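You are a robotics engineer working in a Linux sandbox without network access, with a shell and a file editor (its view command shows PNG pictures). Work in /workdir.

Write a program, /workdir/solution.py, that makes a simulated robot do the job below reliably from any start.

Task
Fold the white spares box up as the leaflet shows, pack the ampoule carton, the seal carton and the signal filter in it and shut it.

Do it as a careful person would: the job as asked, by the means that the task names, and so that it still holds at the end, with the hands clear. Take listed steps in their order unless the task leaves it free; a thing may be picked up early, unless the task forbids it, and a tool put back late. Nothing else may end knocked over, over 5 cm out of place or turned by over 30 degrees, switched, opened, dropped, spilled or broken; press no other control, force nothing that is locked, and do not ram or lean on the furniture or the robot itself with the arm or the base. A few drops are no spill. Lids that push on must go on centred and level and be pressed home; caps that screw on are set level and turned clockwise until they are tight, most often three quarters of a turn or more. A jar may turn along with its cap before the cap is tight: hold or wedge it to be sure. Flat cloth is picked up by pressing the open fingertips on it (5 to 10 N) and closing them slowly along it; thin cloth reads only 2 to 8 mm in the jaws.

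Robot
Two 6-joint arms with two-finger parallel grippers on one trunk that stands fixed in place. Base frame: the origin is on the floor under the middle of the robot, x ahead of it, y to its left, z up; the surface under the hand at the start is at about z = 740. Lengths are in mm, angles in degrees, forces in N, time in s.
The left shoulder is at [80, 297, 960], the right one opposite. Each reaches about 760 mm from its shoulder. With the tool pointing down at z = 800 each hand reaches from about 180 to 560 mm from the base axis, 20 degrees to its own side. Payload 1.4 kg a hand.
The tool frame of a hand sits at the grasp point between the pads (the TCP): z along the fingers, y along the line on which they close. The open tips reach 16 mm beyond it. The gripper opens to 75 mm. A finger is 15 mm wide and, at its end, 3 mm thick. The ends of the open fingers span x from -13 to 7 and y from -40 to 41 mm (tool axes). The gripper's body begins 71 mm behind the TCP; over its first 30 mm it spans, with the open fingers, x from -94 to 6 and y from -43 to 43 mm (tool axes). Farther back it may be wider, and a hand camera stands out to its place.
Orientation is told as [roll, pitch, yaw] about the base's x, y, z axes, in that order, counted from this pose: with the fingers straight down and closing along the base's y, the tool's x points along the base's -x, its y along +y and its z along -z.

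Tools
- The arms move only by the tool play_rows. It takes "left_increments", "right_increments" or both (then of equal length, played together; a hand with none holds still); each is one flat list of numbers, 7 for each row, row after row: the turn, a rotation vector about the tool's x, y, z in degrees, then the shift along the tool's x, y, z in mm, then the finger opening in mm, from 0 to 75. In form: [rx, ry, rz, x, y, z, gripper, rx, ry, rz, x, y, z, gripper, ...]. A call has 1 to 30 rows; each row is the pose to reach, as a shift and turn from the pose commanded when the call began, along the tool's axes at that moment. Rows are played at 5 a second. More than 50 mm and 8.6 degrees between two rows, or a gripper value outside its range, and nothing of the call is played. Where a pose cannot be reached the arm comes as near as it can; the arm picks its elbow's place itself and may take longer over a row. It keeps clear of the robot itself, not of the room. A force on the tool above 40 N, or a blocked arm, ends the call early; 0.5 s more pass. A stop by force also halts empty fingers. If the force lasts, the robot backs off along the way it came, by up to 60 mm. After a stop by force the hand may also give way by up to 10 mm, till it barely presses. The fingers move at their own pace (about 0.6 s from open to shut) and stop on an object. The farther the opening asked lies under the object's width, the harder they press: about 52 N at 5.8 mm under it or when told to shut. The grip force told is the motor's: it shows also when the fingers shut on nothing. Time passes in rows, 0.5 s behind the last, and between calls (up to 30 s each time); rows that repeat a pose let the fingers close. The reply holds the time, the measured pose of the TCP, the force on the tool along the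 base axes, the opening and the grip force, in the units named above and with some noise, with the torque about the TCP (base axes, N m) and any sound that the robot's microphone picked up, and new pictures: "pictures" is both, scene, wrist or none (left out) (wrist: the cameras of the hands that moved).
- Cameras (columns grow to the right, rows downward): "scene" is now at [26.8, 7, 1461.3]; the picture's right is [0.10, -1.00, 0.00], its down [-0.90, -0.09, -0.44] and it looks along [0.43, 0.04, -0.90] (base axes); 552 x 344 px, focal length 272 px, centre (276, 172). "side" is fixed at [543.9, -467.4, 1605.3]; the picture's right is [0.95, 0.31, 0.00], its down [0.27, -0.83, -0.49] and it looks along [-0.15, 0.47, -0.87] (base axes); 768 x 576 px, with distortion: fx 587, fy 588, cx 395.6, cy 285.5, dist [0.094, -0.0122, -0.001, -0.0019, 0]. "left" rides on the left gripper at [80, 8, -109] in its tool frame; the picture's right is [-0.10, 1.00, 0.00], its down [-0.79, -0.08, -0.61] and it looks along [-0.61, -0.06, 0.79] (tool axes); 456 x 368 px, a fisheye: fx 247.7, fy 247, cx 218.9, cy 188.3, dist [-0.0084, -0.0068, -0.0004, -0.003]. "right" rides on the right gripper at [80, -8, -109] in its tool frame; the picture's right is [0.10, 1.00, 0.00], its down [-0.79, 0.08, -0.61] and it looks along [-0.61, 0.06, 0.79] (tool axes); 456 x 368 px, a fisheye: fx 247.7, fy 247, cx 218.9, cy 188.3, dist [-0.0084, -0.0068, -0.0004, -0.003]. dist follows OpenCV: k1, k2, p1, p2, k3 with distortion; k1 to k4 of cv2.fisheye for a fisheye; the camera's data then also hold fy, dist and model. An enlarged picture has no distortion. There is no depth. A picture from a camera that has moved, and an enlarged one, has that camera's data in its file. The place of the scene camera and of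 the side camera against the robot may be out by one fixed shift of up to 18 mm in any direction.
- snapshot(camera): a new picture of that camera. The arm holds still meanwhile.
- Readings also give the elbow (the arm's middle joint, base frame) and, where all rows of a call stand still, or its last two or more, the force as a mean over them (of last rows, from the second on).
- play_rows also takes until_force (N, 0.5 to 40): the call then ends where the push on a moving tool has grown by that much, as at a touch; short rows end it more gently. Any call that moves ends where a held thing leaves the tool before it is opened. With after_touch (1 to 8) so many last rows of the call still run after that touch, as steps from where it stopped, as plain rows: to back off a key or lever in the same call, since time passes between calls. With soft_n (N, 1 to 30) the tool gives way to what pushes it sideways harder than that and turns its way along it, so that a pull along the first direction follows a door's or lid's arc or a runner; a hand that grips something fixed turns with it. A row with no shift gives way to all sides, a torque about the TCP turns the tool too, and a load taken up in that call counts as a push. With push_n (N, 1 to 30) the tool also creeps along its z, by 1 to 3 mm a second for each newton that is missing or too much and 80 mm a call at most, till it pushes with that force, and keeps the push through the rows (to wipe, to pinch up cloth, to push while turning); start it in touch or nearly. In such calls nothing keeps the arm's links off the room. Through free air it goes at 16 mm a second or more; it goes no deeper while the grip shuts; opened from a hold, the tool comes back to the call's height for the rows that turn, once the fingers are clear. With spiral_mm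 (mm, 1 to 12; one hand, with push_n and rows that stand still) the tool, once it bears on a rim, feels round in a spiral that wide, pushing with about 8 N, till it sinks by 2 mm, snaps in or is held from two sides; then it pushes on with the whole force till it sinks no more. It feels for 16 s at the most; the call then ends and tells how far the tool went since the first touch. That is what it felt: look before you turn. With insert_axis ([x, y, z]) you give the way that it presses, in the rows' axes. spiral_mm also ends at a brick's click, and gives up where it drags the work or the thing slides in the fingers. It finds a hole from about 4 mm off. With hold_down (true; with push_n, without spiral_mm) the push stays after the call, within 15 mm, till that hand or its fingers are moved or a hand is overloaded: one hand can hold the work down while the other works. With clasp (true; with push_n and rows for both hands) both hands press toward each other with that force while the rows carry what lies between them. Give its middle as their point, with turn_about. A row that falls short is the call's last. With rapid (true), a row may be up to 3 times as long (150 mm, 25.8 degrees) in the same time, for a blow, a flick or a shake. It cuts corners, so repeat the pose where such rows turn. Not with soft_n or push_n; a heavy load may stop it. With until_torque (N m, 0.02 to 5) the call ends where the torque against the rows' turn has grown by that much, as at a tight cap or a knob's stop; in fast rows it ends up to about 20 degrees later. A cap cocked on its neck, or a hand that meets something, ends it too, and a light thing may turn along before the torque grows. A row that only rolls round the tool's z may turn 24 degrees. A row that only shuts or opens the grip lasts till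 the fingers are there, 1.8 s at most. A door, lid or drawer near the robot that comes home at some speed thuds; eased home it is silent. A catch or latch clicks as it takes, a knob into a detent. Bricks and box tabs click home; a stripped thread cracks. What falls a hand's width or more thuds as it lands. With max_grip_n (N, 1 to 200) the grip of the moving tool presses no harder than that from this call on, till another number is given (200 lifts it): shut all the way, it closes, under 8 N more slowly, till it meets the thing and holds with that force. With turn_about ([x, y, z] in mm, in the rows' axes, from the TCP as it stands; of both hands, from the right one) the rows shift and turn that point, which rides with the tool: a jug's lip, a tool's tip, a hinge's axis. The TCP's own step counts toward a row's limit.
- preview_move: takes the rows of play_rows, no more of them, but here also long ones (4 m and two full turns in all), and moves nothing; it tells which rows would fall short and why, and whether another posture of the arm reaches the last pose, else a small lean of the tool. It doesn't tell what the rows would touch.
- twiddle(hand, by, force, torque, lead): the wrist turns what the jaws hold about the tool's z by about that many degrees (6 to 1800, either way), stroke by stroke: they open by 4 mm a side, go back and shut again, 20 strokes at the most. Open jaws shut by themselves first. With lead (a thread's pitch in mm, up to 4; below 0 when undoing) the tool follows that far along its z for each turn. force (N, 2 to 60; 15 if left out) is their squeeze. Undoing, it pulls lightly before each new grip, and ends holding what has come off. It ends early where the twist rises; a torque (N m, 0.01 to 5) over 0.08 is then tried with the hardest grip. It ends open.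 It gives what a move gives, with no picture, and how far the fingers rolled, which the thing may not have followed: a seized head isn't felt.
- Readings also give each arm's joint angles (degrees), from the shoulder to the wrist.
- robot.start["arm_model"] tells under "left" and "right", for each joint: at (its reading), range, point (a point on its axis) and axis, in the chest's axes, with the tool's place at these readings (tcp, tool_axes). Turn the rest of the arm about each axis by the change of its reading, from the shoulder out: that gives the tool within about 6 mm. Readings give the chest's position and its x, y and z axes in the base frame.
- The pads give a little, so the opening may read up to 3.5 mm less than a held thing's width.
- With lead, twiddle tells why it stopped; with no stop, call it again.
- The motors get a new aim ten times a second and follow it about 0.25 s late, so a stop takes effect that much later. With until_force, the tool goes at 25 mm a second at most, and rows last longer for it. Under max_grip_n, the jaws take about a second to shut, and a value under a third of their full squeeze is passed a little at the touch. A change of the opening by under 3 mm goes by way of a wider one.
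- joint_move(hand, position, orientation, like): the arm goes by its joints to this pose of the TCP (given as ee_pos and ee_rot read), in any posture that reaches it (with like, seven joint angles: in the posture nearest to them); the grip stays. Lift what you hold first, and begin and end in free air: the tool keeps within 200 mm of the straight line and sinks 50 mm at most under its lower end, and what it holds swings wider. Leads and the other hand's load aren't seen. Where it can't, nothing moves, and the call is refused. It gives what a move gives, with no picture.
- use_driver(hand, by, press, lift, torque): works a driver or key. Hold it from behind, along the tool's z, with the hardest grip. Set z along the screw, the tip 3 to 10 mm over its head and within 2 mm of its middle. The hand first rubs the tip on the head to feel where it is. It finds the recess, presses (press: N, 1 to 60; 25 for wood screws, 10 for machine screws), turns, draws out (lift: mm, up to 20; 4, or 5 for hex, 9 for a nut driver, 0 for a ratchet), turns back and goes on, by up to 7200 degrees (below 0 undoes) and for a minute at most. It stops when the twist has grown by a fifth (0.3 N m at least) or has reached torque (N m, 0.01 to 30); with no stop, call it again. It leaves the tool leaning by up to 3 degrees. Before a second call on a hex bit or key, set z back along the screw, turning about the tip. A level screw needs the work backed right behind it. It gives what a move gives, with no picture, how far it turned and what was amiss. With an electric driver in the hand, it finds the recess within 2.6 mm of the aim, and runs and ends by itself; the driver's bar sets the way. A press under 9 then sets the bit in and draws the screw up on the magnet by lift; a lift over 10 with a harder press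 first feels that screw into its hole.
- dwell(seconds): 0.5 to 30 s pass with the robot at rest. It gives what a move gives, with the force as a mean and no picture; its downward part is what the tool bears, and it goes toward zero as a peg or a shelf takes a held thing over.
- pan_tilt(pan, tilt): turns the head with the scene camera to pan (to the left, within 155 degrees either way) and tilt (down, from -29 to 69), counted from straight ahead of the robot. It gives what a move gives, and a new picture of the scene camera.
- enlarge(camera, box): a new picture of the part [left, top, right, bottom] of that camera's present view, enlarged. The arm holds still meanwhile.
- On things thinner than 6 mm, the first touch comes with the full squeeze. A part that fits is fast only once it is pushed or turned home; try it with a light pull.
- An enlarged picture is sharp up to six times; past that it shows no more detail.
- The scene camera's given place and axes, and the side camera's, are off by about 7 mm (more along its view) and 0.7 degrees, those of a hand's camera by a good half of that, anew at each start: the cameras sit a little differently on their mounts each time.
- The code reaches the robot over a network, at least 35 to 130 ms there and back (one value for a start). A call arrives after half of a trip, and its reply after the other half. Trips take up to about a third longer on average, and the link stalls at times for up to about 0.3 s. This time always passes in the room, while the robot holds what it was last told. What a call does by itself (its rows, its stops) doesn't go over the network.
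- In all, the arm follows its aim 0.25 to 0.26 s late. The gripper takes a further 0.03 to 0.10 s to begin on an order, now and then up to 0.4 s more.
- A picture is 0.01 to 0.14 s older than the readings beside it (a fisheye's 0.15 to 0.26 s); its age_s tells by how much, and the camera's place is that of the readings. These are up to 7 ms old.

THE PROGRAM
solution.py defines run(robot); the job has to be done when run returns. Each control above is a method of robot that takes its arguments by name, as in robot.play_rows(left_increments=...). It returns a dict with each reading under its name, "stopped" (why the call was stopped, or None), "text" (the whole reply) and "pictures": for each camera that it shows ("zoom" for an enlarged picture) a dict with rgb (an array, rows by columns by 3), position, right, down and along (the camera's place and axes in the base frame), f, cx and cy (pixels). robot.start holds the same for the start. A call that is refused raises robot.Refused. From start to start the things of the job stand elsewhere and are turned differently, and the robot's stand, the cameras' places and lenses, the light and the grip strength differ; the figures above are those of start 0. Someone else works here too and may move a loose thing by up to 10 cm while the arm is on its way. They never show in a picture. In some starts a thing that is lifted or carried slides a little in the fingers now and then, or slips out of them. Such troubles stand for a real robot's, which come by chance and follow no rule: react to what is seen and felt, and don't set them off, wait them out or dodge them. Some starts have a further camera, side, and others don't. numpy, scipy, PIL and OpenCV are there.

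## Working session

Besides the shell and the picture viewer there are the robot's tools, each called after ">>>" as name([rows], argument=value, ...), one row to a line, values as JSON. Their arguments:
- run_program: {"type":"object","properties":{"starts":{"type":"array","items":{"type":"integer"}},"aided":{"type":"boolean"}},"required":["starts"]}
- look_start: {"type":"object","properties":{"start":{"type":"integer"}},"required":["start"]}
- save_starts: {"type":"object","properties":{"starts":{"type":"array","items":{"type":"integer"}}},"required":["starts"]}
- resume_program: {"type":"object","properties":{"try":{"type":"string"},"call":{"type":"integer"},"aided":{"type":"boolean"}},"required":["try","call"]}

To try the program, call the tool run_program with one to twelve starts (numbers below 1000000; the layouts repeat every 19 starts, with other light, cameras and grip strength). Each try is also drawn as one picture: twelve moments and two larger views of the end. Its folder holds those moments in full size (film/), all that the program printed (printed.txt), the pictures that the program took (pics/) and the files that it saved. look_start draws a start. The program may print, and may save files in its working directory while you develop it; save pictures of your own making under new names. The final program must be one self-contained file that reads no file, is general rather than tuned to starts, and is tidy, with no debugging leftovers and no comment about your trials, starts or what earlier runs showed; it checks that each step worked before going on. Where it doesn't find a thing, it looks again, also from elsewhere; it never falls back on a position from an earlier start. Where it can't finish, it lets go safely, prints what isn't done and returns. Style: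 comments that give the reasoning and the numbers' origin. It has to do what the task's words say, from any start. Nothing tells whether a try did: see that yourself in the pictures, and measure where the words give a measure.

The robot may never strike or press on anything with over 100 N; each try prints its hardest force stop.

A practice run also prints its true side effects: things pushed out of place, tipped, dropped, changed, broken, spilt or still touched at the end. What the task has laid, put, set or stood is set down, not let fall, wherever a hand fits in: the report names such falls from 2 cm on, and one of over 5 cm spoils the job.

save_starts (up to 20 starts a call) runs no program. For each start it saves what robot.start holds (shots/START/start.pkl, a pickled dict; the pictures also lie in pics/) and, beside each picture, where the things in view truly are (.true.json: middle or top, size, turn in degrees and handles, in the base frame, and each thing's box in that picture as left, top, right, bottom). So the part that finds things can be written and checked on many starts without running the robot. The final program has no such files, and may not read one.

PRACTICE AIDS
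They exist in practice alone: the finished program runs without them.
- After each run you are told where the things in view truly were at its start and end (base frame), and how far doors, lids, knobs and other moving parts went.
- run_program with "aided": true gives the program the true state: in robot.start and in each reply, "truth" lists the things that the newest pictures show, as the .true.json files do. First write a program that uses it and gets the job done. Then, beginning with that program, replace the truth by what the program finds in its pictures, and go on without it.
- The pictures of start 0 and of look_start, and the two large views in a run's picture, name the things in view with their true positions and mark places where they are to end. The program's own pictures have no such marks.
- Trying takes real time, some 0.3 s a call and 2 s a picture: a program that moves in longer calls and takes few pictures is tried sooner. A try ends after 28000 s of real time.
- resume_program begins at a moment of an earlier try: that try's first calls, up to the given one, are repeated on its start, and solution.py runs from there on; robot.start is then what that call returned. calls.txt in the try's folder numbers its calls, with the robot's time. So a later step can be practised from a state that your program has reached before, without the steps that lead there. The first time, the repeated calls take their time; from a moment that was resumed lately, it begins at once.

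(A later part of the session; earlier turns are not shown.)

>>> run_program(starts=[133,134,135,136,137,144,145,146,147,148,150,151])

```text
start 133: the program ran to its end; ended at 1454 s after 763 calls; force stops 0; side effects: none; picture: runs/077_start133/film.png
truly, at the start (base frame, mm): white spares box middle [404.0, 127.0, 741.0], turned -171.0 degrees; ampoule carton middle [305.0, -240.0, 750.0], turned 169.0 degrees; white spares box inside top [404.0, 125.0, 743.0], turned -171.0 degrees; seal carton middle [448.0, -326.0, 750.0], turned 103.0 degrees; signal filter middle [331.0, 407.0, 750.0], turned -118.0 degrees; white spares box right lid wing middle [320.0, -97.0, 741.0], turned to 0.0 degrees (shut 90.0, open 0.0); white spares box front wall middle [388.0, 231.0, 741.0], turned to -0.0 degrees (shut 90.0, open 0.0); white spares box wall top middle [384.0, 259.0, 741.0], turned to -0.0 degrees (shut 90.0, open 0.0); white spares box right front ear middle [264.0, 214.0, 741.0], turned to -0.0 degrees (shut 90.0, open 0.0); white spares box inner wall middle [380.0, 285.0, 741.0], turned to 0.0 degrees (shut 90.0, open 0.0); white spares box right back ear middle [295.0, 4.0, 741.0], turned to 0.0 degrees (shut 90.0, open 0.0); white spares box lid middle [434.0, -77.0, 741.0], turned to 0.0 degrees (shut 90.0, open 0.0); white spares box right side middle [279.0, 108.0, 741.0], turned to 0.0 degrees (shut 90.0, open 0.0); white spares box lid flap middle [448.0, -172.0, 741.0], turned to 0.0 degrees (shut 90.0, open 0.0); white spares box back wall middle [419.0, 22.0, 741.0], turned to -0.0 degrees (shut 90.0, open 0.0); white spares box left front ear middle [512.0, 252.0, 741.0], turned to -0.0 degrees (shut 90.0, open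 0.0)
truly, at the end (base frame, mm): white spares box middle [359.0, 60.0, 741.0], turned 178.0 degrees; ampoule carton middle [380.0, 31.0, 753.0], turned 178.0 degrees; seal carton middle [382.0, 92.0, 753.0], turned 179.0 degrees; signal filter middle [301.0, 59.0, 753.0], turned -92.0 degrees; white spares box right front ear middle [289.0, 140.0, 766.0], turned to 89.6 degrees (shut 90.0, open 0.0); white spares box wall top middle [361.0, 138.0, 790.0], turned to 79.6 degrees (shut 90.0, open 0.0); white spares box front wall middle [361.0, 142.0, 766.0], turned to 89.5 degrees (shut 90.0, open 0.0); white spares box inner wall middle [361.0, 135.0, 767.0], turned to 99.4 degrees (shut 90.0, open 0.0); white spares box lid flap middle [361.0, 130.0, 767.0], turned to 86.2 degrees (shut 90.0, open 0.0)
truly, parts that move: white spares box right lid wing turns from 90 (shut) to 0 (open) degrees: 0 at the start, 0 to 154.4 on the way, 92.3 at the end; white spares box front wall turns from 90 (shut) to 0 (open) degrees: -0 at the start, -4.5 to 91.4 on the way, 89.5 at the end; white spares box wall top turns from 90 (shut) to 0 (open) degrees: -0 at the start, -0.1 to 97 on the way, 79.6 at the end; white spares box right front ear turns from 90 (shut) to 0 (open) degrees: -0 at the start, -13.6 to 157.4 on the way, 89.6 at the end; white spares box inner wall turns from 90 (shut) to 0 (open) degrees: 0 at the start, 0 to 108.3 on the way, 99.4 at the end; white spares box right back ear turns from 90 (shut) to 0 (open) degrees: 0 at the start, -13.9 to 157.4 on the way, 90.7 at the end; white spares box lid turns from 90 (shut) to 0 (open) degrees: 0 at the start, -0.6 to 93.6 on the way, 93.6 at the end; white spares box right side turns from 90 (shut) to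 0 (open) degrees: 0 at the start, 0 to 142.5 on the way, 89.8 at the end
The box is folded, packed and shut.

start 134: the program ran to its end; ended at 1492 s after 824 calls; force stops 0; side effects: none; picture: runs/077_start134/film.png
truly, at the start (base frame, mm): white spares box middle [321.0, 76.0, 741.0], turned -28.0 degrees; ampoule carton middle [341.0, -278.0, 750.0], turned 35.0 degrees; white spares box inside top [322.0, 78.0, 743.0], turned -28.0 degrees; seal carton middle [494.0, -209.0, 750.0], turned 174.0 degrees; signal filter middle [476.0, 439.0, 750.0], turned -31.0 degrees; white spares box back wall middle [371.0, 169.0, 741.0], turned to -0.0 degrees (shut 90.0, open 0.0); white spares box right front ear middle [381.0, -78.0, 741.0], turned to -0.0 degrees (shut 90.0, open 0.0); white spares box inner wall middle [246.0, -65.0, 741.0], turned to 0.0 degrees (shut 90.0, open 0.0); white spares box wall top middle [259.0, -41.0, 741.0], turned to -0.0 degrees (shut 90.0, open 0.0); white spares box front wall middle [272.0, -17.0, 741.0], turned to -0.0 degrees (shut 90.0, open 0.0); white spares box lid middle [419.0, 258.0, 741.0], turned to 0.0 degrees (shut 90.0, open 0.0); white spares box left back ear middle [261.0, 228.0, 741.0], turned to 0.0 degrees (shut 90.0, open 0.0); white spares box right back ear middle [482.0, 110.0, 741.0], turned to 0.0 degrees (shut 90.0, open 0.0); white spares box left side middle [211.0, 136.0, 741.0], turned to 0.0 degrees (shut 90.0, open 0.0); white spares box left lid wing middle [318.0, 315.0, 741.0], turned to 0.0 degrees (shut 90.0, open 0.0); white spares box right side middle [432.0, 17.0, 741.0], turned to 0.0 degrees (shut 90.0, open 0.0)
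truly, at the end (base frame, mm): white spares box middle [360.0, -66.0, 741.0], turned -1.0 degrees; ampoule carton middle [379.0, -95.0, 753.0], turned -1.0 degrees; white spares box inside top [360.0, -65.0, 743.0], turned -1.0 degrees; seal carton middle [382.0, -33.0, 753.0], turned 179.0 degrees; signal filter middle [301.0, -65.0, 753.0], turned -92.0 degrees; white spares box left front ear middle [286.0, -143.0, 766.0], turned to 89.6 degrees (shut 90.0, open 0.0); white spares box wall top middle [358.0, -145.0, 790.0], turned to 79.5 degrees (shut 90.0, open 0.0); white spares box front wall middle [358.0, -148.0, 766.0], turned to 89.5 degrees (shut 90.0, open 0.0); white spares box inner wall middle [358.0, -141.0, 767.0], turned to 99.5 degrees (shut 90.0, open 0.0); white spares box lid flap middle [358.0, -137.0, 768.0], turned to 86.8 degrees (shut 90.0, open 0.0); white spares box right front ear middle [431.0, -146.0, 766.0], turned to 89.6 degrees (shut 90.0, open 0.0)
truly, parts that move: white spares box back wall turns from 90 (shut) to 0 (open) degrees: -0 at the start, -3.2 to 91.1 on the way, 87.7 at the end; white spares box right front ear turns from 90 (shut) to 0 (open) degrees: -0 at the start, -24.3 to 157.4 on the way, 89.6 at the end; white spares box inner wall turns from 90 (shut) to 0 (open) degrees: 0 at the start, 0 to 114.1 on the way, 99.5 at the end; white spares box wall top turns from 90 (shut) to 0 (open) degrees: -0 at the start, -0.2 to 98.3 on the way, 79.5 at the end; white spares box front wall turns from 90 (shut) to 0 (open) degrees: -0 at the start, -3.8 to 90.9 on the way, 89.5 at the end; white spares box lid turns from 90 (shut) to 0 (open) degrees: 0 at the start, -0.8 to 93 on the way, 93 at the end; white spares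 box left back ear turns from 90 (shut) to 0 (open) degrees: 0 at the start, -8.7 to 157.4 on the way, 92 at the end; white spares box right back ear turns from 90 (shut) to 0 (open) degrees: 0 at the start, -24.7 to 158 on the way, 92 at the end
The box is folded, packed and shut.

start 135: the program ran to its end; ended at 1545 s after 877 calls; force stops 0; side effects: none; picture: runs/077_start135/film.png
truly, at the start (base frame, mm): white spares box middle [283.0, 10.0, 741.0], turned -16.0 degrees; ampoule carton middle [267.0, -284.0, 750.0], turned -22.0 degrees; white spares box inside top [284.0, 11.0, 743.0], turned -16.0 degrees; seal carton middle [488.0, -267.0, 750.0], turned 60.0 degrees; signal filter middle [237.0, 529.0, 750.0], turned -36.0 degrees; white spares box lid middle [339.0, 208.0, 741.0], turned to 0.0 degrees (shut 90.0, open 0.0); white spares box back wall middle [312.0, 111.0, 741.0], turned to -0.0 degrees (shut 90.0, open 0.0); white spares box right lid wing middle [451.0, 179.0, 741.0], turned to 0.0 degrees (shut 90.0, open 0.0); white spares box right back ear middle [433.0, 77.0, 741.0], turned to 0.0 degrees (shut 90.0, open 0.0); white spares box lid flap middle [366.0, 300.0, 741.0], turned to 0.0 degrees (shut 90.0, open 0.0); white spares box left lid wing middle [229.0, 243.0, 741.0], turned to 0.0 degrees (shut 90.0, open 0.0); white spares box left back ear middle [191.0, 145.0, 741.0], turned to 0.0 degrees (shut 90.0, open 0.0); white spares box wall top middle [247.0, -118.0, 741.0], turned to -0.0 degrees (shut 90.0, open 0.0); white spares box front wall middle [254.0, -92.0, 741.0], turned to -0.0 degrees (shut 90.0, open 0.0); white spares box inner wall middle [239.0, -144.0, 741.0], turned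 to -0.0 degrees (shut 90.0, open 0.0); white spares box right front ear middle [375.0, -128.0, 741.0], turned to -0.0 degrees (shut 90.0, open 0.0)
truly, at the end (base frame, mm): white spares box middle [346.0, -140.0, 741.0], turned 11.0 degrees; ampoule carton middle [290.0, -379.0, 750.0], turned -87.0 degrees; white spares box inside top [346.0, -138.0, 743.0], turned 11.0 degrees; seal carton middle [368.0, -380.0, 750.0], turned -87.0 degrees; signal filter middle [367.0, -461.0, 750.0], turned 1.0 degrees; white spares box left front ear middle [290.0, -231.0, 766.0], turned to 89.6 degrees (shut 90.0, open 0.0); white spares box wall top middle [362.0, -217.0, 790.0], turned to 80.9 degrees (shut 90.0, open 0.0); white spares box front wall middle [362.0, -220.0, 766.0], turned to 89.5 degrees (shut 90.0, open 0.0); white spares box inner wall middle [361.0, -213.0, 767.0], turned to 98.1 degrees (shut 90.0, open 0.0); white spares box right front ear middle [433.0, -202.0, 766.0], turned to 89.9 degrees (shut 90.0, open 0.0); white spares box left side middle [246.0, -160.0, 766.0], turned to 88.8 degrees (shut 90.0, open 0.0); white spares box lid flap middle [297.0, 106.0, 884.0], turned to 0.8 degrees (shut 90.0, open 0.0)
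truly, parts that move: white spares box lid turns from 90 (shut) to 0 (open) degrees: 0 at the start, -0.8 to 12.7 on the way, -0.6 at the end; white spares box back wall turns from 90 (shut) to 0 (open) degrees: -0 at the start, -1.1 to 91.1 on the way, 40.7 at the end; white spares box right lid wing turns from 90 (shut) to 0 (open) degrees: 0 at the start, 0 to 1 on the way, 0.8 at the end; white spares box right back ear turns from 90 (shut) to 0 (open) degrees: 0 at the start, -30.4 to 157 on the way, 92.9 at the end; white spares box lid flap turns from 90 (shut) to 0 (open) degrees: 0 at the start, 0 to 2.9 on the way, 0.8 at the end; white spares box left lid wing turns from 90 (shut) to 0 (open) degrees: 0 at the start, 0 to 0.4 on the way, 0.2 at the end; white spares box left back ear turns from 90 (shut) to 0 (open) degrees: 0 at the start, -31.6 to 158.2 on the way, 93.7 at the end; white spares box wall top turns from 90 (shut) to 0 (open) degrees: -0 at the start, -0.3 to 98.3 on the way, 80.9 at the end
Not done: the wings and the flap, packing, shutting (the wing+ was missed).

start 136: the program ran to its end; ended at 1485 s after 776 calls; force stops 0; side effects: none; picture: runs/077_start136/film.png
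truly, at the start (base frame, mm): white spares box middle [276.0, 56.0, 741.0], turned 0.0 degrees; ampoule carton middle [282.0, -290.0, 750.0], turned 163.0 degrees; white spares box inside top [276.0, 58.0, 743.0], turned 0.0 degrees; seal carton middle [264.0, -193.0, 750.0], turned -138.0 degrees; signal filter middle [325.0, 508.0, 750.0], turned 18.0 degrees; white spares box wall top middle [275.0, -77.0, 741.0], turned to -0.0 degrees (shut 90.0, open 0.0); white spares box front wall middle [275.0, -50.0, 741.0], turned to -0.0 degrees (shut 90.0, open 0.0); white spares box inner wall middle [275.0, -104.0, 741.0], turned to -0.0 degrees (shut 90.0, open 0.0); white spares box left front ear middle [150.0, -51.0, 741.0], turned to -0.0 degrees (shut 90.0, open 0.0); white spares box lid middle [277.0, 262.0, 741.0], turned to 0.0 degrees (shut 90.0, open 0.0); white spares box right front ear middle [401.0, -52.0, 741.0], turned to -0.0 degrees (shut 90.0, open 0.0); white spares box back wall middle [276.0, 162.0, 741.0], turned to -0.0 degrees (shut 90.0, open 0.0); white spares box right lid wing middle [393.0, 265.0, 741.0], turned to 0.0 degrees (shut 90.0, open 0.0); white spares box right back ear middle [402.0, 161.0, 741.0], turned to 0.0 degrees (shut 90.0, open 0.0); white spares box left side middle [150.0, 57.0, 741.0], turned to 0.0 degrees (shut 90.0, open 0.0); white spares box right side middle [402.0, 55.0, 741.0], turned to 0.0 degrees (shut 90.0, open 0.0)
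truly, at the end (base frame, mm): white spares box middle [370.0, -63.0, 741.0], turned -1.0 degrees; white spares box inside top [370.0, -62.0, 743.0], turned -1.0 degrees; seal carton middle [390.0, -31.0, 753.0], turned 179.0 degrees; signal filter middle [313.0, -62.0, 753.0], turned -91.0 degrees; white spares box left front ear middle [297.0, -141.0, 766.0], turned to 89.6 degrees (shut 90.0, open 0.0); white spares box wall top middle [369.0, -142.0, 790.0], turned to 80.6 degrees (shut 90.0, open 0.0); white spares box front wall middle [369.0, -145.0, 766.0], turned to 89.5 degrees (shut 90.0, open 0.0); white spares box inner wall middle [369.0, -138.0, 767.0], turned to 98.5 degrees (shut 90.0, open 0.0); white spares box lid flap middle [369.0, -134.0, 764.0], turned to 85.5 degrees (shut 90.0, open 0.0); white spares box right front ear middle [442.0, -143.0, 766.0], turned to 89.6 degrees (shut 90.0, open 0.0)
truly, parts that move: white spares box wall top turns from 90 (shut) to 0 (open) degrees: -0 at the start, -0 to 98.5 on the way, 80.6 at the end; white spares box front wall turns from 90 (shut) to 0 (open) degrees: -0 at the start, -6 to 91.2 on the way, 89.5 at the end; white spares box inner wall turns from 90 (shut) to 0 (open) degrees: -0 at the start, -0 to 108 on the way, 98.5 at the end; white spares box left front ear turns from 90 (shut) to 0 (open) degrees: -0 at the start, -20 to 157 on the way, 89.6 at the end; white spares box lid turns from 90 (shut) to 0 (open) degrees: 0 at the start, -0.7 to 94.3 on the way, 94.3 at the end; white spares box right front ear turns from 90 (shut) to 0 (open) degrees: -0 at the start, -7.6 to 157.2 on the way, 89.6 at the end; white spares box back wall turns from 90 (shut) to 0 (open) degrees: -0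 at the start, -2.5 to 91.1 on the way, 87.7 at the end; white spares box right lid wing turns from 90 (shut) to 0 (open) degrees: 0 at the start, 0 to 155.2 on the way, 92.5 at the end
The box is folded, packed and shut.

start 137: the program ran to its end; ended at 1364 s after 685 calls; force stops 0; side effects: none; picture: runs/077_start137/film.png
truly, at the start (base frame, mm): white spares box middle [382.0, -148.0, 741.0], turned -15.0 degrees; ampoule carton middle [566.0, -363.0, 750.0], turned 128.0 degrees; white spares box inside top [383.0, -146.0, 743.0], turned -15.0 degrees; seal carton middle [407.0, -439.0, 750.0], turned 127.0 degrees; signal filter middle [346.0, 401.0, 750.0], turned -88.0 degrees; white spares box left back ear middle [289.0, -13.0, 741.0], turned to 0.0 degrees (shut 90.0, open 0.0); white spares box left lid wing middle [326.0, 85.0, 741.0], turned to 0.0 degrees (shut 90.0, open 0.0); white spares box left side middle [261.0, -114.0, 741.0], turned to 0.0 degrees (shut 90.0, open 0.0); white spares box back wall middle [410.0, -46.0, 741.0], turned to -0.0 degrees (shut 90.0, open 0.0); white spares box lid middle [437.0, 51.0, 741.0], turned to 0.0 degrees (shut 90.0, open 0.0); white spares box inner wall middle [340.0, -302.0, 741.0], turned to 0.0 degrees (shut 90.0, open 0.0); white spares box wall top middle [347.0, -276.0, 741.0], turned to -0.0 degrees (shut 90.0, open 0.0); white spares box front wall middle [354.0, -250.0, 741.0], turned to -0.0 degrees (shut 90.0, open 0.0); white spares box left front ear middle [233.0, -218.0, 741.0], turned to -0.0 degrees (shut 90.0, open 0.0); white spares box lid flap middle [462.0, 144.0, 741.0], turned to 0.0 degrees (shut 90.0, open 0.0); white spares box right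 front ear middle [475.0, -285.0, 741.0], turned to -0.0 degrees (shut 90.0, open 0.0)
truly, at the end (base frame, mm): white spares box middle [354.0, -67.0, 741.0], turned -1.0 degrees; ampoule carton middle [375.0, -95.0, 753.0], turned 179.0 degrees; white spares box inside top [354.0, -66.0, 743.0], turned -1.0 degrees; signal filter middle [297.0, -64.0, 753.0], turned -91.0 degrees; white spares box left front ear middle [281.0, -145.0, 766.0], turned to 89.6 degrees (shut 90.0, open 0.0); white spares box wall top middle [353.0, -146.0, 790.0], turned to 79.8 degrees (shut 90.0, open 0.0); white spares box front wall middle [353.0, -149.0, 766.0], turned to 89.5 degrees (shut 90.0, open 0.0); white spares box inner wall middle [353.0, -142.0, 767.0], turned to 99.2 degrees (shut 90.0, open 0.0); white spares box lid flap middle [353.0, -138.0, 767.0], turned to 86.3 degrees (shut 90.0, open 0.0)
truly, parts that move: white spares box left back ear turns from 90 (shut) to 0 (open) degrees: 0 at the start, -22.2 to 157.8 on the way, 89.5 at the end; white spares box left lid wing turns from 90 (shut) to 0 (open) degrees: 0 at the start, -0.4 to 156.6 on the way, 91.5 at the end; white spares box left side turns from 90 (shut) to 0 (open) degrees: 0 at the start, 0 to 145.7 on the way, 89.9 at the end; white spares box back wall turns from 90 (shut) to 0 (open) degrees: -0 at the start, -2.5 to 91 on the way, 87.5 at the end; white spares box lid turns from 90 (shut) to 0 (open) degrees: 0 at the start, -0.6 to 93.4 on the way, 93.4 at the end; white spares box inner wall turns from 90 (shut) to 0 (open) degrees: 0 at the start, 0 to 113.3 on the way, 99.2 at the end; white spares box wall top turns from 90 (shut) to 0 (open) degrees: -0 at the start, -0 to 98.4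 on the way, 79.8 at the end; white spares box front wall turns from 90 (shut) to 0 (open) degrees: -0 at the start, -4.6 to 91 on the way, 89.5 at the end
The box is folded, packed and shut.

start 144: the program ran to its end; ended at 1488 s after 765 calls; force stops 0; side effects: none; picture: runs/077_start144/film.png
truly, at the start (base frame, mm): white spares box middle [419.0, -66.0, 741.0], turned 4.0 degrees; ampoule carton middle [333.0, -492.0, 750.0], turned -94.0 degrees; white spares box inside top [419.0, -64.0, 743.0], turned 4.0 degrees; seal carton middle [483.0, -355.0, 750.0], turned 173.0 degrees; signal filter middle [631.0, 226.0, 750.0], turned -100.0 degrees; white spares box left back ear middle [286.0, 29.0, 741.0], turned to 0.0 degrees (shut 90.0, open 0.0); white spares box left side middle [294.0, -75.0, 741.0], turned to 0.0 degrees (shut 90.0, open 0.0); white spares box left lid wing middle [288.0, 134.0, 741.0], turned to 0.0 degrees (shut 90.0, open 0.0); white spares box left front ear middle [302.0, -183.0, 741.0], turned to -0.0 degrees (shut 90.0, open 0.0); white spares box inner wall middle [431.0, -225.0, 741.0], turned to -0.0 degrees (shut 90.0, open 0.0); white spares box back wall middle [411.0, 40.0, 741.0], turned to -0.0 degrees (shut 90.0, open 0.0); white spares box wall top middle [429.0, -199.0, 741.0], turned to -0.0 degrees (shut 90.0, open 0.0); white spares box front wall middle [427.0, -171.0, 741.0], turned to -0.0 degrees (shut 90.0, open 0.0); white spares box lid middle [403.0, 140.0, 741.0], turned to 0.0 degrees (shut 90.0, open 0.0); white spares box lid flap middle [396.0, 236.0, 741.0], turned to 0.0 degrees (shut 90.0, open 0.0); white spares box right front ear middle [552.0, -163.0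, 741.0], turned to -0.0 degrees (shut 90.0, open 0.0)
truly, at the end (base frame, mm): white spares box middle [371.0, -69.0, 741.0], turned 2.0 degrees; ampoule carton middle [394.0, -95.0, 753.0], turned 2.0 degrees; white spares box inside top [371.0, -68.0, 743.0], turned 2.0 degrees; seal carton middle [394.0, -34.0, 753.0], turned -178.0 degrees; signal filter middle [312.0, -68.0, 753.0], turned -88.0 degrees; white spares box left front ear middle [301.0, -150.0, 766.0], turned to 89.6 degrees (shut 90.0, open 0.0); white spares box wall top middle [373.0, -148.0, 790.0], turned to 80.1 degrees (shut 90.0, open 0.0); white spares box front wall middle [373.0, -151.0, 766.0], turned to 89.5 degrees (shut 90.0, open 0.0); white spares box inner wall middle [373.0, -144.0, 767.0], turned to 98.9 degrees (shut 90.0, open 0.0); white spares box lid flap middle [373.0, -140.0, 766.0], turned to 86.0 degrees (shut 90.0, open 0.0)
truly, parts that move: white spares box left back ear turns from 90 (shut) to 0 (open) degrees: 0 at the start, -28 to 157.7 on the way, 92.3 at the end; white spares box left side turns from 90 (shut) to 0 (open) degrees: 0 at the start, 0 to 148.1 on the way, 89.9 at the end; white spares box left lid wing turns from 90 (shut) to 0 (open) degrees: 0 at the start, 0 to 155.1 on the way, 92.3 at the end; white spares box left front ear turns from 90 (shut) to 0 (open) degrees: -0 at the start, -27.8 to 157.6 on the way, 89.6 at the end; white spares box inner wall turns from 90 (shut) to 0 (open) degrees: -0 at the start, -0 to 113.9 on the way, 98.9 at the end; white spares box back wall turns from 90 (shut) to 0 (open) degrees: -0 at the start, -1.9 to 91.1 on the way, 87.8 at the end; white spares box wall top turns from 90 (shut) to 0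 (open) degrees: -0 at the start, -0.1 to 98.4 on the way, 80.1 at the end; white spares box front wall turns from 90 (shut) to 0 (open) degrees: -0 at the start, -5.2 to 90.7 on the way, 89.5 at the end
The box is folded, packed and shut.

start 145: the program ran to its end; ended at 1432 s after 777 calls; force stops 0; side effects: none; picture: runs/077_start145/film.png
truly, at the start (base frame, mm): white spares box middle [413.0, 0.0, 741.0], turned 9.0 degrees; ampoule carton middle [452.0, -441.0, 750.0], turned -61.0 degrees; white spares box inside top [413.0, 2.0, 743.0], turned 9.0 degrees; seal carton middle [614.0, -204.0, 750.0], turned -159.0 degrees; signal filter middle [301.0, 429.0, 750.0], turned -58.0 degrees; white spares box left back ear middle [273.0, 84.0, 741.0], turned to 0.0 degrees (shut 90.0, open 0.0); white spares box back wall middle [397.0, 105.0, 741.0], turned to -0.0 degrees (shut 90.0, open 0.0); white spares box left lid wing middle [266.0, 189.0, 741.0], turned to 0.0 degrees (shut 90.0, open 0.0); white spares box lid middle [381.0, 204.0, 741.0], turned to 0.0 degrees (shut 90.0, open 0.0); white spares box left side middle [289.0, -19.0, 741.0], turned to 0.0 degrees (shut 90.0, open 0.0); white spares box left front ear middle [307.0, -126.0, 741.0], turned to -0.0 degrees (shut 90.0, open 0.0); white spares box lid flap middle [365.0, 299.0, 741.0], turned to 0.0 degrees (shut 90.0, open 0.0); white spares box right back ear middle [521.0, 124.0, 741.0], turned to 0.0 degrees (shut 90.0, open 0.0); white spares box right lid wing middle [494.0, 226.0, 741.0], turned to 0.0 degrees (shut 90.0, open 0.0); white spares box inner wall middle [439.0, -158.0, 741.0], turned to -0.0 degrees (shut 90.0, open 0.0); white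 spares box wall top middle [435.0, -131.0, 741.0], turned to -0.0 degrees (shut 90.0, open 0.0)
truly, at the end (base frame, mm): white spares box middle [359.0, -67.0, 741.0], turned 0.0 degrees; ampoule carton middle [384.0, -94.0, 753.0], turned 1.0 degrees; white spares box inside top [359.0, -65.0, 743.0], turned 0.0 degrees; seal carton middle [383.0, -33.0, 753.0], turned -179.0 degrees; signal filter middle [304.0, -63.0, 753.0], turned -89.0 degrees; white spares box left front ear middle [287.0, -145.0, 766.0], turned to 89.6 degrees (shut 90.0, open 0.0); white spares box wall top middle [359.0, -145.0, 790.0], turned to 80.6 degrees (shut 90.0, open 0.0); white spares box front wall middle [359.0, -148.0, 766.0], turned to 89.5 degrees (shut 90.0, open 0.0); white spares box inner wall middle [359.0, -141.0, 767.0], turned to 98.5 degrees (shut 90.0, open 0.0); white spares box lid flap middle [359.0, -137.0, 765.0], turned to 85.4 degrees (shut 90.0, open 0.0)
truly, parts that move: white spares box left back ear turns from 90 (shut) to 0 (open) degrees: 0 at the start, -18.9 to 157.5 on the way, 89.4 at the end; white spares box back wall turns from 90 (shut) to 0 (open) degrees: -0 at the start, -1.3 to 91.2 on the way, 87.5 at the end; white spares box left lid wing turns from 90 (shut) to 0 (open) degrees: 0 at the start, 0 to 156.3 on the way, 91.3 at the end; white spares box lid turns from 90 (shut) to 0 (open) degrees: 0 at the start, -0.9 to 94.4 on the way, 94.4 at the end; white spares box left side turns from 90 (shut) to 0 (open) degrees: 0 at the start, 0 to 144.4 on the way, 90 at the end; white spares box left front ear turns from 90 (shut) to 0 (open) degrees: -0 at the start, -18.5 to 157.2 on the way, 89.6 at the end; white spares box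 lid flap turns from 90 (shut) to 0 (open) degrees: 0 at the start, -19.1 to 127.9 on the way, 85.4 at the end; white spares box right back ear turns from 90 (shut) to 0 (open) degrees: 0 at the start, -16 to 158 on the way, 89.4 at the end
The box is folded, packed and shut.

start 146: the program ran to its end; ended at 1437 s after 737 calls; force stops 0; side effects: none; picture: runs/077_start146/film.png
truly, at the start (base frame, mm): white spares box middle [441.0, 20.0, 741.0], turned 15.0 degrees; ampoule carton middle [335.0, -294.0, 750.0], turned -99.0 degrees; white spares box inside top [441.0, 22.0, 743.0], turned 15.0 degrees; seal carton middle [606.0, -199.0, 750.0], turned -99.0 degrees; signal filter middle [473.0, 406.0, 750.0], turned 112.0 degrees; white spares box left back ear middle [293.0, 89.0, 741.0], turned to 0.0 degrees (shut 90.0, open 0.0); white spares box back wall middle [414.0, 122.0, 741.0], turned to -0.0 degrees (shut 90.0, open 0.0); white spares box left lid wing middle [276.0, 192.0, 741.0], turned to 0.0 degrees (shut 90.0, open 0.0); white spares box left side middle [320.0, -13.0, 741.0], turned to 0.0 degrees (shut 90.0, open 0.0); white spares box left front ear middle [348.0, -116.0, 741.0], turned to -0.0 degrees (shut 90.0, open 0.0); white spares box lid middle [388.0, 219.0, 741.0], turned to 0.0 degrees (shut 90.0, open 0.0); white spares box front wall middle [469.0, -82.0, 741.0], turned to -0.0 degrees (shut 90.0, open 0.0); white spares box wall top middle [476.0, -109.0, 741.0], turned to -0.0 degrees (shut 90.0, open 0.0); white spares box inner wall middle [483.0, -135.0, 741.0], turned to -0.0 degrees (shut 90.0, open 0.0); white spares box lid flap middle [363.0, 312.0, 741.0], turned to 0.0 degrees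 (shut 90.0, open 0.0); white spares box right back ear middle [535.0, 154.0, 741.0], turned to 0.0 degrees (shut 90.0, open 0.0)
truly, at the end (base frame, mm): white spares box middle [368.0, -85.0, 741.0], turned 1.0 degrees; ampoule carton middle [390.0, -112.0, 753.0], turned 1.0 degrees; white spares box inside top [368.0, -83.0, 743.0], turned 1.0 degrees; seal carton middle [390.0, -49.0, 753.0], turned 1.0 degrees; signal filter middle [311.0, -84.0, 753.0], turned 91.0 degrees; white spares box left front ear middle [298.0, -165.0, 766.0], turned to 89.6 degrees (shut 90.0, open 0.0); white spares box wall top middle [370.0, -163.0, 790.0], turned to 80.0 degrees (shut 90.0, open 0.0); white spares box front wall middle [370.0, -167.0, 766.0], turned to 89.5 degrees (shut 90.0, open 0.0); white spares box inner wall middle [370.0, -160.0, 767.0], turned to 99.1 degrees (shut 90.0, open 0.0); white spares box lid flap middle [370.0, -155.0, 763.0], turned to 84.8 degrees (shut 90.0, open 0.0); white spares box right front ear middle [442.0, -162.0, 766.0], turned to 89.6 degrees (shut 90.0, open 0.0)
truly, parts that move: white spares box left back ear turns from 90 (shut) to 0 (open) degrees: 0 at the start, -29.3 to 159 on the way, 89.4 at the end; white spares box back wall turns from 90 (shut) to 0 (open) degrees: -0 at the start, -1.4 to 90.9 on the way, 87.6 at the end; white spares box left lid wing turns from 90 (shut) to 0 (open) degrees: 0 at the start, 0 to 155.9 on the way, 90.8 at the end; white spares box left side turns from 90 (shut) to 0 (open) degrees: 0 at the start, 0 to 148.4 on the way, 89.8 at the end; white spares box left front ear turns from 90 (shut) to 0 (open) degrees: -0 at the start, -28.7 to 158.1 on the way, 89.6 at the end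; white spares box lid turns from 90 (shut) to 0 (open) degrees: 0 at the start, -0.9 to 94.9 on the way, 94.9 at the end; white spares box front wall turns from 90 (shut) to 0 (open) degrees: -0 at the start, -6.3 to 90.7 on the way, 89.5 at the end; white spares box wall top turns from 90 (shut) to 0 (open) degrees: -0 at the start, -0 to 98.2 on the way, 80 at the end
The box is folded, packed and shut.

start 147: the program ran to its end; ended at 1504 s after 789 calls; force stops 1, the hardest at 40 N; side effects: none; picture: runs/077_start147/film.png
truly, at the start (base frame, mm): white spares box middle [310.0, -78.0, 741.0], turned -12.0 degrees; ampoule carton middle [328.0, -365.0, 750.0], turned -149.0 degrees; white spares box inside top [310.0, -76.0, 743.0], turned -12.0 degrees; seal carton middle [600.0, -236.0, 750.0], turned 61.0 degrees; signal filter middle [390.0, 363.0, 750.0], turned -77.0 degrees; white spares box inner wall middle [278.0, -235.0, 741.0], turned to -0.0 degrees (shut 90.0, open 0.0); white spares box wall top middle [283.0, -208.0, 741.0], turned to -0.0 degrees (shut 90.0, open 0.0); white spares box front wall middle [289.0, -182.0, 741.0], turned to -0.0 degrees (shut 90.0, open 0.0); white spares box right front ear middle [411.0, -209.0, 741.0], turned to -0.0 degrees (shut 90.0, open 0.0); white spares box left back ear middle [209.0, 50.0, 741.0], turned to 0.0 degrees (shut 90.0, open 0.0); white spares box back wall middle [331.0, 25.0, 741.0], turned to -0.0 degrees (shut 90.0, open 0.0); white spares box left side middle [187.0, -53.0, 741.0], turned to 0.0 degrees (shut 90.0, open 0.0); white spares box left lid wing middle [239.0, 150.0, 741.0], turned to 0.0 degrees (shut 90.0, open 0.0); white spares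 box left front ear middle [165.0, -158.0, 741.0], turned to -0.0 degrees (shut 90.0, open 0.0); white spares box lid middle [352.0, 124.0, 741.0], turned to 0.0 degrees (shut 90.0, open 0.0); white spares box right side middle [433.0, -104.0, 741.0], turned to 0.0 degrees (shut 90.0, open 0.0)
truly, at the end (base frame, mm): white spares box middle [354.0, -77.0, 741.0], turned 1.0 degrees; ampoule carton middle [376.0, -104.0, 753.0], turned -179.0 degrees; white spares box inside top [354.0, -75.0, 743.0], turned 1.0 degrees; seal carton middle [377.0, -42.0, 753.0], turned 2.0 degrees; signal filter middle [298.0, -74.0, 753.0], turned -88.0 degrees; white spares box left front ear middle [283.0, -156.0, 766.0], turned to 89.6 degrees (shut 90.0, open 0.0); white spares box wall top middle [356.0, -155.0, 790.0], turned to 79.9 degrees (shut 90.0, open 0.0); white spares box front wall middle [356.0, -158.0, 766.0], turned to 89.5 degrees (shut 90.0, open 0.0); white spares box inner wall middle [356.0, -151.0, 767.0], turned to 99.1 degrees (shut 90.0, open 0.0); white spares box lid flap middle [356.0, -147.0, 764.0], turned to 85.5 degrees (shut 90.0, open 0.0); white spares box right front ear middle [428.0, -154.0, 766.0], turned to 89.6 degrees (shut 90.0, open 0.0)
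truly, parts that move: white spares box inner wall turns from 90 (shut) to 0 (open) degrees: -0 at the start, -0 to 109.1 on the way, 99.1 at the end; white spares box wall top turns from 90 (shut) to 0 (open) degrees: -0 at the start, -0.3 to 98.4 on the way, 79.9 at the end; white spares box front wall turns from 90 (shut) to 0 (open) degrees: -0 at the start, -3.8 to 90.6 on the way, 89.5 at the end; white spares box right front ear turns from 90 (shut) to 0 (open) degrees: -0 at the start, -29.9 to 157.3 on the way, 89.6 at the end; white spares box left back ear turns from 90 (shut) to 0 (open) degrees: 0 at the start, -28.1 to 158 on the way, 92 at the end; white spares box back wall turns from 90 (shut) to 0 (open) degrees: -0 at the start, -1.3 to 91.3 on the way, 87.8 at the end; white spares box left side turns from 90 (shut) to 0 (open) degrees: 0 at the start, 0 to 148.1 on the way, 89.7 at the end; white spares box left lid wing turns from 90 (shut) to 0 (open) degrees: 0 at the start, -0.3 to 155.6 on the way, 91 at the end
The box is folded, packed and shut.

start 148: the program ran to its end; ended at 1395 s after 774 calls; force stops 0; side effects: none; picture: runs/077_start148/film.png
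truly, at the start (base frame, mm): white spares box middle [334.0, -111.0, 741.0], turned 21.0 degrees; ampoule carton middle [431.0, -394.0, 750.0], turned 133.0 degrees; white spares box inside top [334.0, -109.0, 743.0], turned 21.0 degrees; seal carton middle [548.0, -324.0, 750.0], turned -176.0 degrees; signal filter middle [471.0, 377.0, 750.0], turned 148.0 degrees; white spares box lid middle [259.0, 82.0, 741.0], turned to -0.0 degrees (shut 90.0, open 0.0); white spares box back wall middle [296.0, -12.0, 741.0], turned to -0.0 degrees (shut 90.0, open 0.0); white spares box left lid wing middle [151.0, 42.0, 741.0], turned to 0.0 degrees (shut 90.0, open 0.0); white spares box right lid wing middle [366.0, 126.0, 741.0], turned to 0.0 degrees (shut 90.0, open 0.0); white spares box left back ear middle [179.0, -58.0, 741.0], turned to 0.0 degrees (shut 90.0, open 0.0); white spares box lid flap middle [224.0, 171.0, 741.0], turned to 0.0 degrees (shut 90.0, open 0.0); white spares box right back ear middle [413.0, 33.0, 741.0], turned to 0.0 degrees (shut 90.0, open 0.0); white spares box left side middle [217.0, -156.0, 741.0], turned to 0.0 degrees (shut 90.0, open 0.0); white spares box right side middle [451.0, -65.0, 741.0], turned to 0.0 degrees (shut 90.0, open 0.0); white spares box front wall middle [373.0, -209.0, 741.0], turned to -0.0 degrees (shut 90.0, open 0.0); white spares box left front ear middle [256.0, -256.0, 741.0], turned to -0.0 degrees (shut 90.0, open 0.0)
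truly, at the end (base frame, mm): white spares box middle [366.0, -64.0, 741.0], turned 2.0 degrees; ampoule carton middle [388.0, -90.0, 753.0], turned -178.0 degrees; white spares box inside top [366.0, -62.0, 743.0], turned 2.0 degrees; seal carton middle [391.0, -27.0, 753.0], turned -178.0 degrees; signal filter middle [310.0, -62.0, 753.0], turned 92.0 degrees; white spares box left front ear middle [296.0, -144.0, 766.0], turned to 89.6 degrees (shut 90.0, open 0.0); white spares box wall top middle [368.0, -142.0, 790.0], turned to 79.5 degrees (shut 90.0, open 0.0); white spares box front wall middle [368.0, -145.0, 766.0], turned to 89.5 degrees (shut 90.0, open 0.0); white spares box inner wall middle [368.0, -138.0, 767.0], turned to 99.5 degrees (shut 90.0, open 0.0); white spares box lid flap middle [368.0, -134.0, 766.0], turned to 86.0 degrees (shut 90.0, open 0.0)
truly, parts that move: white spares box lid turns from 90 (shut) to 0 (open) degrees: -0 at the start, -0.7 to 93.8 on the way, 93.8 at the end; white spares box back wall turns from 90 (shut) to 0 (open) degrees: -0 at the start, -0.9 to 91.1 on the way, 87.5 at the end; white spares box left lid wing turns from 90 (shut) to 0 (open) degrees: 0 at the start, -0.1 to 154.5 on the way, 91.7 at the end; white spares box right lid wing turns from 90 (shut) to 0 (open) degrees: 0 at the start, 0 to 155.8 on the way, 93 at the end; white spares box left back ear turns from 90 (shut) to 0 (open) degrees: 0 at the start, -14.9 to 158.2 on the way, 90.3 at the end; white spares box lid flap turns from 90 (shut) to 0 (open) degrees: 0 at the start, -12.6 to 131 on the way, 86 at the end; white spares box right back ear turns from 90 (shut) to 0 (open) degrees: 0 at the start, -25.9 to 157.3 on the way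, 90.2 at the end; white spares box left side turns from 90 (shut) to 0 (open) degrees: 0 at the start, 0 to 143.1 on the way, 89.8 at the end
The box is folded, packed and shut.

start 150: the program ran to its end; ended at 1316 s after 698 calls; force stops 1, the hardest at 40 N; side effects: none; picture: runs/077_start150/film.png
truly, at the start (base frame, mm): white spares box middle [435.0, 0.0, 741.0], turned 29.0 degrees; ampoule carton middle [316.0, -247.0, 750.0], turned 4.0 degrees; white spares box inside top [434.0, 2.0, 743.0], turned 29.0 degrees; seal carton middle [496.0, -255.0, 750.0], turned 134.0 degrees; signal filter middle [554.0, 396.0, 750.0], turned -78.0 degrees; white spares box left front ear middle [377.0, -154.0, 741.0], turned to -0.0 degrees (shut 90.0, open 0.0); white spares box lid middle [336.0, 181.0, 741.0], turned to 0.0 degrees (shut 90.0, open 0.0); white spares box back wall middle [384.0, 93.0, 741.0], turned to -0.0 degrees (shut 90.0, open 0.0); white spares box right lid wing middle [435.0, 239.0, 741.0], turned to 0.0 degrees (shut 90.0, open 0.0); white spares box lid flap middle [289.0, 265.0, 741.0], turned to 0.0 degrees (shut 90.0, open 0.0); white spares box left side middle [325.0, -60.0, 741.0], turned to 0.0 degrees (shut 90.0, open 0.0); white spares box right back ear middle [494.0, 153.0, 741.0], turned to 0.0 degrees (shut 90.0, open 0.0); white spares box left lid wing middle [233.0, 128.0, 741.0], turned to 0.0 degrees (shut 90.0, open 0.0); white spares box front wall middle [486.0, -92.0, 741.0], turned to -0.0 degrees (shut 90.0, open 0.0); white spares box wall top middle [499.0, -116.0, 741.0], turned to -0.0 degrees (shut 90.0, open 0.0); white spares box inner wall middle [512.0, -140.0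, 741.0], turned to -0.0 degrees (shut 90.0, open 0.0)
truly, at the end (base frame, mm): white spares box middle [344.0, -82.0, 741.0], turned 1.0 degrees; ampoule carton middle [377.0, -109.0, 753.0], turned 1.0 degrees; white spares box inside top [344.0, -80.0, 743.0], turned 1.0 degrees; seal carton middle [367.0, -46.0, 753.0], turned -179.0 degrees; signal filter middle [287.0, -81.0, 753.0], turned -89.0 degrees; white spares box left front ear middle [273.0, -161.0, 765.0], turned to 89.6 degrees (shut 90.0, open 0.0); white spares box wall top middle [345.0, -160.0, 790.0], turned to 80.9 degrees (shut 90.0, open 0.0); white spares box front wall middle [345.0, -164.0, 766.0], turned to 89.5 degrees (shut 90.0, open 0.0); white spares box inner wall middle [345.0, -157.0, 767.0], turned to 98.1 degrees (shut 90.0, open 0.0); white spares box lid flap middle [345.0, -152.0, 763.0], turned to 84.8 degrees (shut 90.0, open 0.0)
truly, parts that move: white spares box left front ear turns from 90 (shut) to 0 (open) degrees: -0 at the start, -24.9 to 157.7 on the way, 89.6 at the end; white spares box lid turns from 90 (shut) to 0 (open) degrees: 0 at the start, -0.7 to 94.9 on the way, 94.9 at the end; white spares box back wall turns from 90 (shut) to 0 (open) degrees: -0 at the start, -1.1 to 91 on the way, 87.5 at the end; white spares box right lid wing turns from 90 (shut) to 0 (open) degrees: 0 at the start, 0 to 155.5 on the way, 92.5 at the end; white spares box lid flap turns from 90 (shut) to 0 (open) degrees: 0 at the start, -19.9 to 127.2 on the way, 84.8 at the end; white spares box left side turns from 90 (shut) to 0 (open) degrees: 0 at the start, 0 to 146.8 on the way, 90.2 at the end; white spares box right back ear turns from 90 (shut) to 0 (open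) degrees: 0 at the start, -8.9 to 157.7 on the way, 89.4 at the end; white spares box left lid wing turns from 90 (shut) to 0 (open) degrees: 0 at the start, 0 to 156.4 on the way, 91.1 at the end
The box is folded, packed and shut.

start 151: the program ran to its end; ended at 1433 s after 779 calls; force stops 2, the hardest at 40 N; side effects: none; picture: runs/077_start151/film.png
truly, at the start (base frame, mm): white spares box middle [370.0, -124.0, 741.0], turned 26.0 degrees; ampoule carton middle [249.0, -383.0, 750.0], turned -81.0 degrees; white spares box inside top [370.0, -123.0, 743.0], turned 26.0 degrees; seal carton middle [488.0, -501.0, 750.0], turned 48.0 degrees; signal filter middle [365.0, 234.0, 750.0], turned 19.0 degrees; white spares box back wall middle [324.0, -29.0, 741.0], turned to -0.0 degrees (shut 90.0, open 0.0); white spares box lid middle [280.0, 61.0, 741.0], turned to 0.0 degrees (shut 90.0, open 0.0); white spares box left back ear middle [212.0, -85.0, 741.0], turned to 0.0 degrees (shut 90.0, open 0.0); white spares box left lid wing middle [175.0, 13.0, 741.0], turned to 0.0 degrees (shut 90.0, open 0.0); white spares box lid flap middle [238.0, 148.0, 741.0], turned to 0.0 degrees (shut 90.0, open 0.0); white spares box right lid wing middle [382.0, 115.0, 741.0], turned to 0.0 degrees (shut 90.0, open 0.0); white spares box right back ear middle [437.0, 26.0, 741.0], turned to 0.0 degrees (shut 90.0, open 0.0); white spares box left side middle [258.0, -179.0, 741.0], turned to 0.0 degrees (shut 90.0, open 0.0); white spares box left front ear middle [305.0, -276.0, 741.0], turned to -0.0 degrees (shut 90.0, open 0.0); white spares box right side middle [483.0, -69.0, 741.0], turned to 0.0 degrees (shut 90.0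, open 0.0); white spares box front wall middle [417.0, -219.0, 741.0], turned to -0.0 degrees (shut 90.0, open 0.0)
truly, at the end (base frame, mm): white spares box middle [364.0, -81.0, 741.0], turned 2.0 degrees; ampoule carton middle [390.0, -107.0, 753.0], turned 3.0 degrees; white spares box inside top [363.0, -79.0, 743.0], turned 2.0 degrees; seal carton middle [384.0, -44.0, 753.0], turned -177.0 degrees; signal filter middle [308.0, -78.0, 753.0], turned -87.0 degrees; white spares box left front ear middle [295.0, -162.0, 766.0], turned to 89.6 degrees (shut 90.0, open 0.0); white spares box wall top middle [367.0, -159.0, 790.0], turned to 81.0 degrees (shut 90.0, open 0.0); white spares box front wall middle [367.0, -162.0, 766.0], turned to 89.5 degrees (shut 90.0, open 0.0); white spares box inner wall middle [367.0, -155.0, 767.0], turned to 98.1 degrees (shut 90.0, open 0.0); white spares box lid flap middle [367.0, -151.0, 764.0], turned to 85.0 degrees (shut 90.0, open 0.0)
truly, parts that move: white spares box back wall turns from 90 (shut) to 0 (open) degrees: -0 at the start, -0.2 to 91.3 on the way, 87.5 at the end; white spares box lid turns from 90 (shut) to 0 (open) degrees: 0 at the start, -1.2 to 94.7 on the way, 94.7 at the end; white spares box left back ear turns from 90 (shut) to 0 (open) degrees: 0 at the start, -28.4 to 157.2 on the way, 89.4 at the end; white spares box left lid wing turns from 90 (shut) to 0 (open) degrees: 0 at the start, -0.1 to 156.4 on the way, 91.2 at the end; white spares box lid flap turns from 90 (shut) to 0 (open) degrees: 0 at the start, -19.3 to 125.4 on the way, 85 at the end; white spares box right lid wing turns from 90 (shut) to 0 (open) degrees: 0 at the start, 0 to 155.1 on the way, 92.3 at the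 end; white spares box right back ear turns from 90 (shut) to 0 (open) degrees: 0 at the start, -28.8 to 157.8 on the way, 89.7 at the end; white spares box left side turns from 90 (shut) to 0 (open) degrees: 0 at the start, 0 to 148.2 on the way, 89.7 at the end
The box is folded, packed and shut.
```

View /workdir/runs/077_start135/film.png

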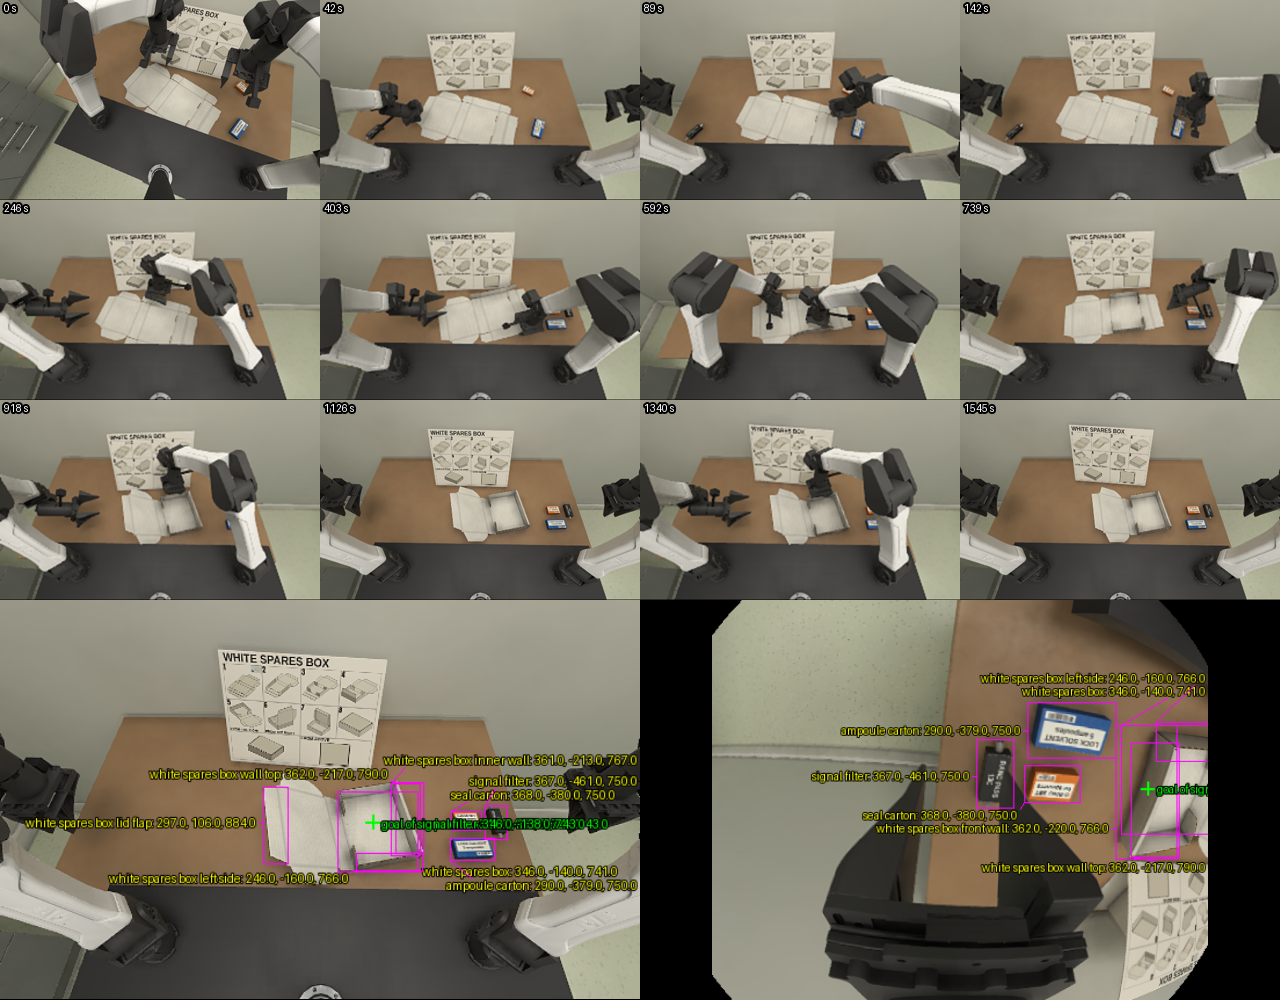

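```bash
cd /workdir; ls runs/077_start135 runs/077_start135/pics | head -20; ls runs/077_start135/pics | wc -l; tail -230 runs/077_start135/calls.txt | cut -c1-130 | awk 'NR%1==0' | head -120
```

```text
runs/077_start135:
calls.txt
film
film.png
pics
printed.txt
solution.py

runs/077_start135/pics:
000_left.json
000_left.png
000_right.json
000_right.png
000_scene.json
000_scene.png
000_side.json
000_side.png
008_scene.json
008_scene.png
009_scene.json
652
648 1142.8 s dwell
649 1142.8 s snapshot
650 1142.9 s snapshot
651 1142.9 s enlarge
652 1146.7 s play_rows
653 1148.1 s play_rows
654 1149.9 s play_rows
655 1150.9 s dwell
656 1151.0 s snapshot
657 1151.0 s snapshot
658 1151.1 s enlarge
659 1165.1 s play_rows
660 1166.1 s dwell
661 1166.2 s snapshot
662 1166.2 s snapshot
663 1166.3 s enlarge
664 1169.8 s play_rows
665 1170.9 s play_rows
666 1172.8 s play_rows
667 1173.8 s dwell
668 1173.9 s snapshot
669 1173.9 s snapshot
670 1174.0 s enlarge
671 1183.9 s play_rows
672 1184.9 s dwell
673 1185.0 s snapshot
674 1185.0 s snapshot
675 1185.1 s enlarge
676 1189.1 s play_rows
677 1190.3 s play_rows
678 1192.3 s play_rows
679 1193.4 s dwell
680 1193.4 s snapshot
681 1193.5 s snapshot
682 1193.5 s enlarge
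683 1204.0 s play_rows
684 1205.0 s dwell
685 1205.1 s snapshot
686 1205.1 s snapshot
687 1205.2 s enlarge
688 1208.7 s play_rows
689 1209.8 s play_rows
690 1211.6 s play_rows
691 1212.7 s dwell
692 1212.7 s snapshot
693 1212.8 s snapshot
694 1212.8 s enlarge
695 1223.0 s play_rows
696 1224.0 s dwell
697 1224.0 s snapshot
698 1224.1 s snapshot
699 1224.2 s enlarge
700 1227.6 s play_rows
701 1228.7 s play_rows
702 1230.5 s play_rows
703 1231.5 s dwell
704 1231.6 s snapshot
705 1231.7 s snapshot
706 1231.7 s enlarge
707 1237.4 s play_rows
708 1241.0 s play_rows
709 1242.7 s play_rows
710 1246.3 s play_rows
711 1247.3 s dwell
712 1247.4 s snapshot
713 1247.5 s snapshot
714 1247.5 s enlarge
715 1252.1 s play_rows
716 1254.9 s play_rows
717 1258.4 s play_rows
718 1261.0 s play_rows
719 1264.9 s play_rows
720 1266.6 s play_rows
721 1268.6 s play_rows
722 1272.0 s play_rows
723 1272.0 s snapshot
724 1273.1 s enlarge
725 1285.4 s play_rows
726 1288.8 s play_rows
727 1289.8 s dwell
728 1289.9 s snapshot
729 1290.0 s snapshot
730 1290.0 s enlarge
731 1293.5 s play_rows
732 1294.7 s play_rows
733 1296.4 s play_rows
734 1297.5 s dwell
735 1297.5 s snapshot
736 1297.6 s snapshot
737 1297.6 s enlarge
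738 1312.2 s play_rows
739 1313.2 s dwell
740 1313.3 s snapshot
741 1313.3 s snapshot
742 1313.4 s enlarge
743 1317.1 s play_rows
744 1318.2 s play_rows
745 1320.0 s play_rows
746 1321.0 s dwell
747 1321.1 s snapshot
748 1321.2 s snapshot
749 1321.2 s enlarge
750 1331.1 s play_rows
751 1332.1 s dwell
752 1332.2 s snapshot
753 1332.2 s snapshot
754 1332.3 s enlarge
755 1335.9 s play_rows
756 1337.1 s play_rows
757 1338.9 s play_rows
758 1339.9 s dwell
759 1340.0 s snapshot
760 1340.0 s snapshot
761 1340.1 s enlarge
762 1350.1 s play_rows
763 1351.1 s dwell
764 1351.2 s snapshot
765 1351.2 s snapshot
766 1351.3 s enlarge
767 1354.9 s play_rows
```

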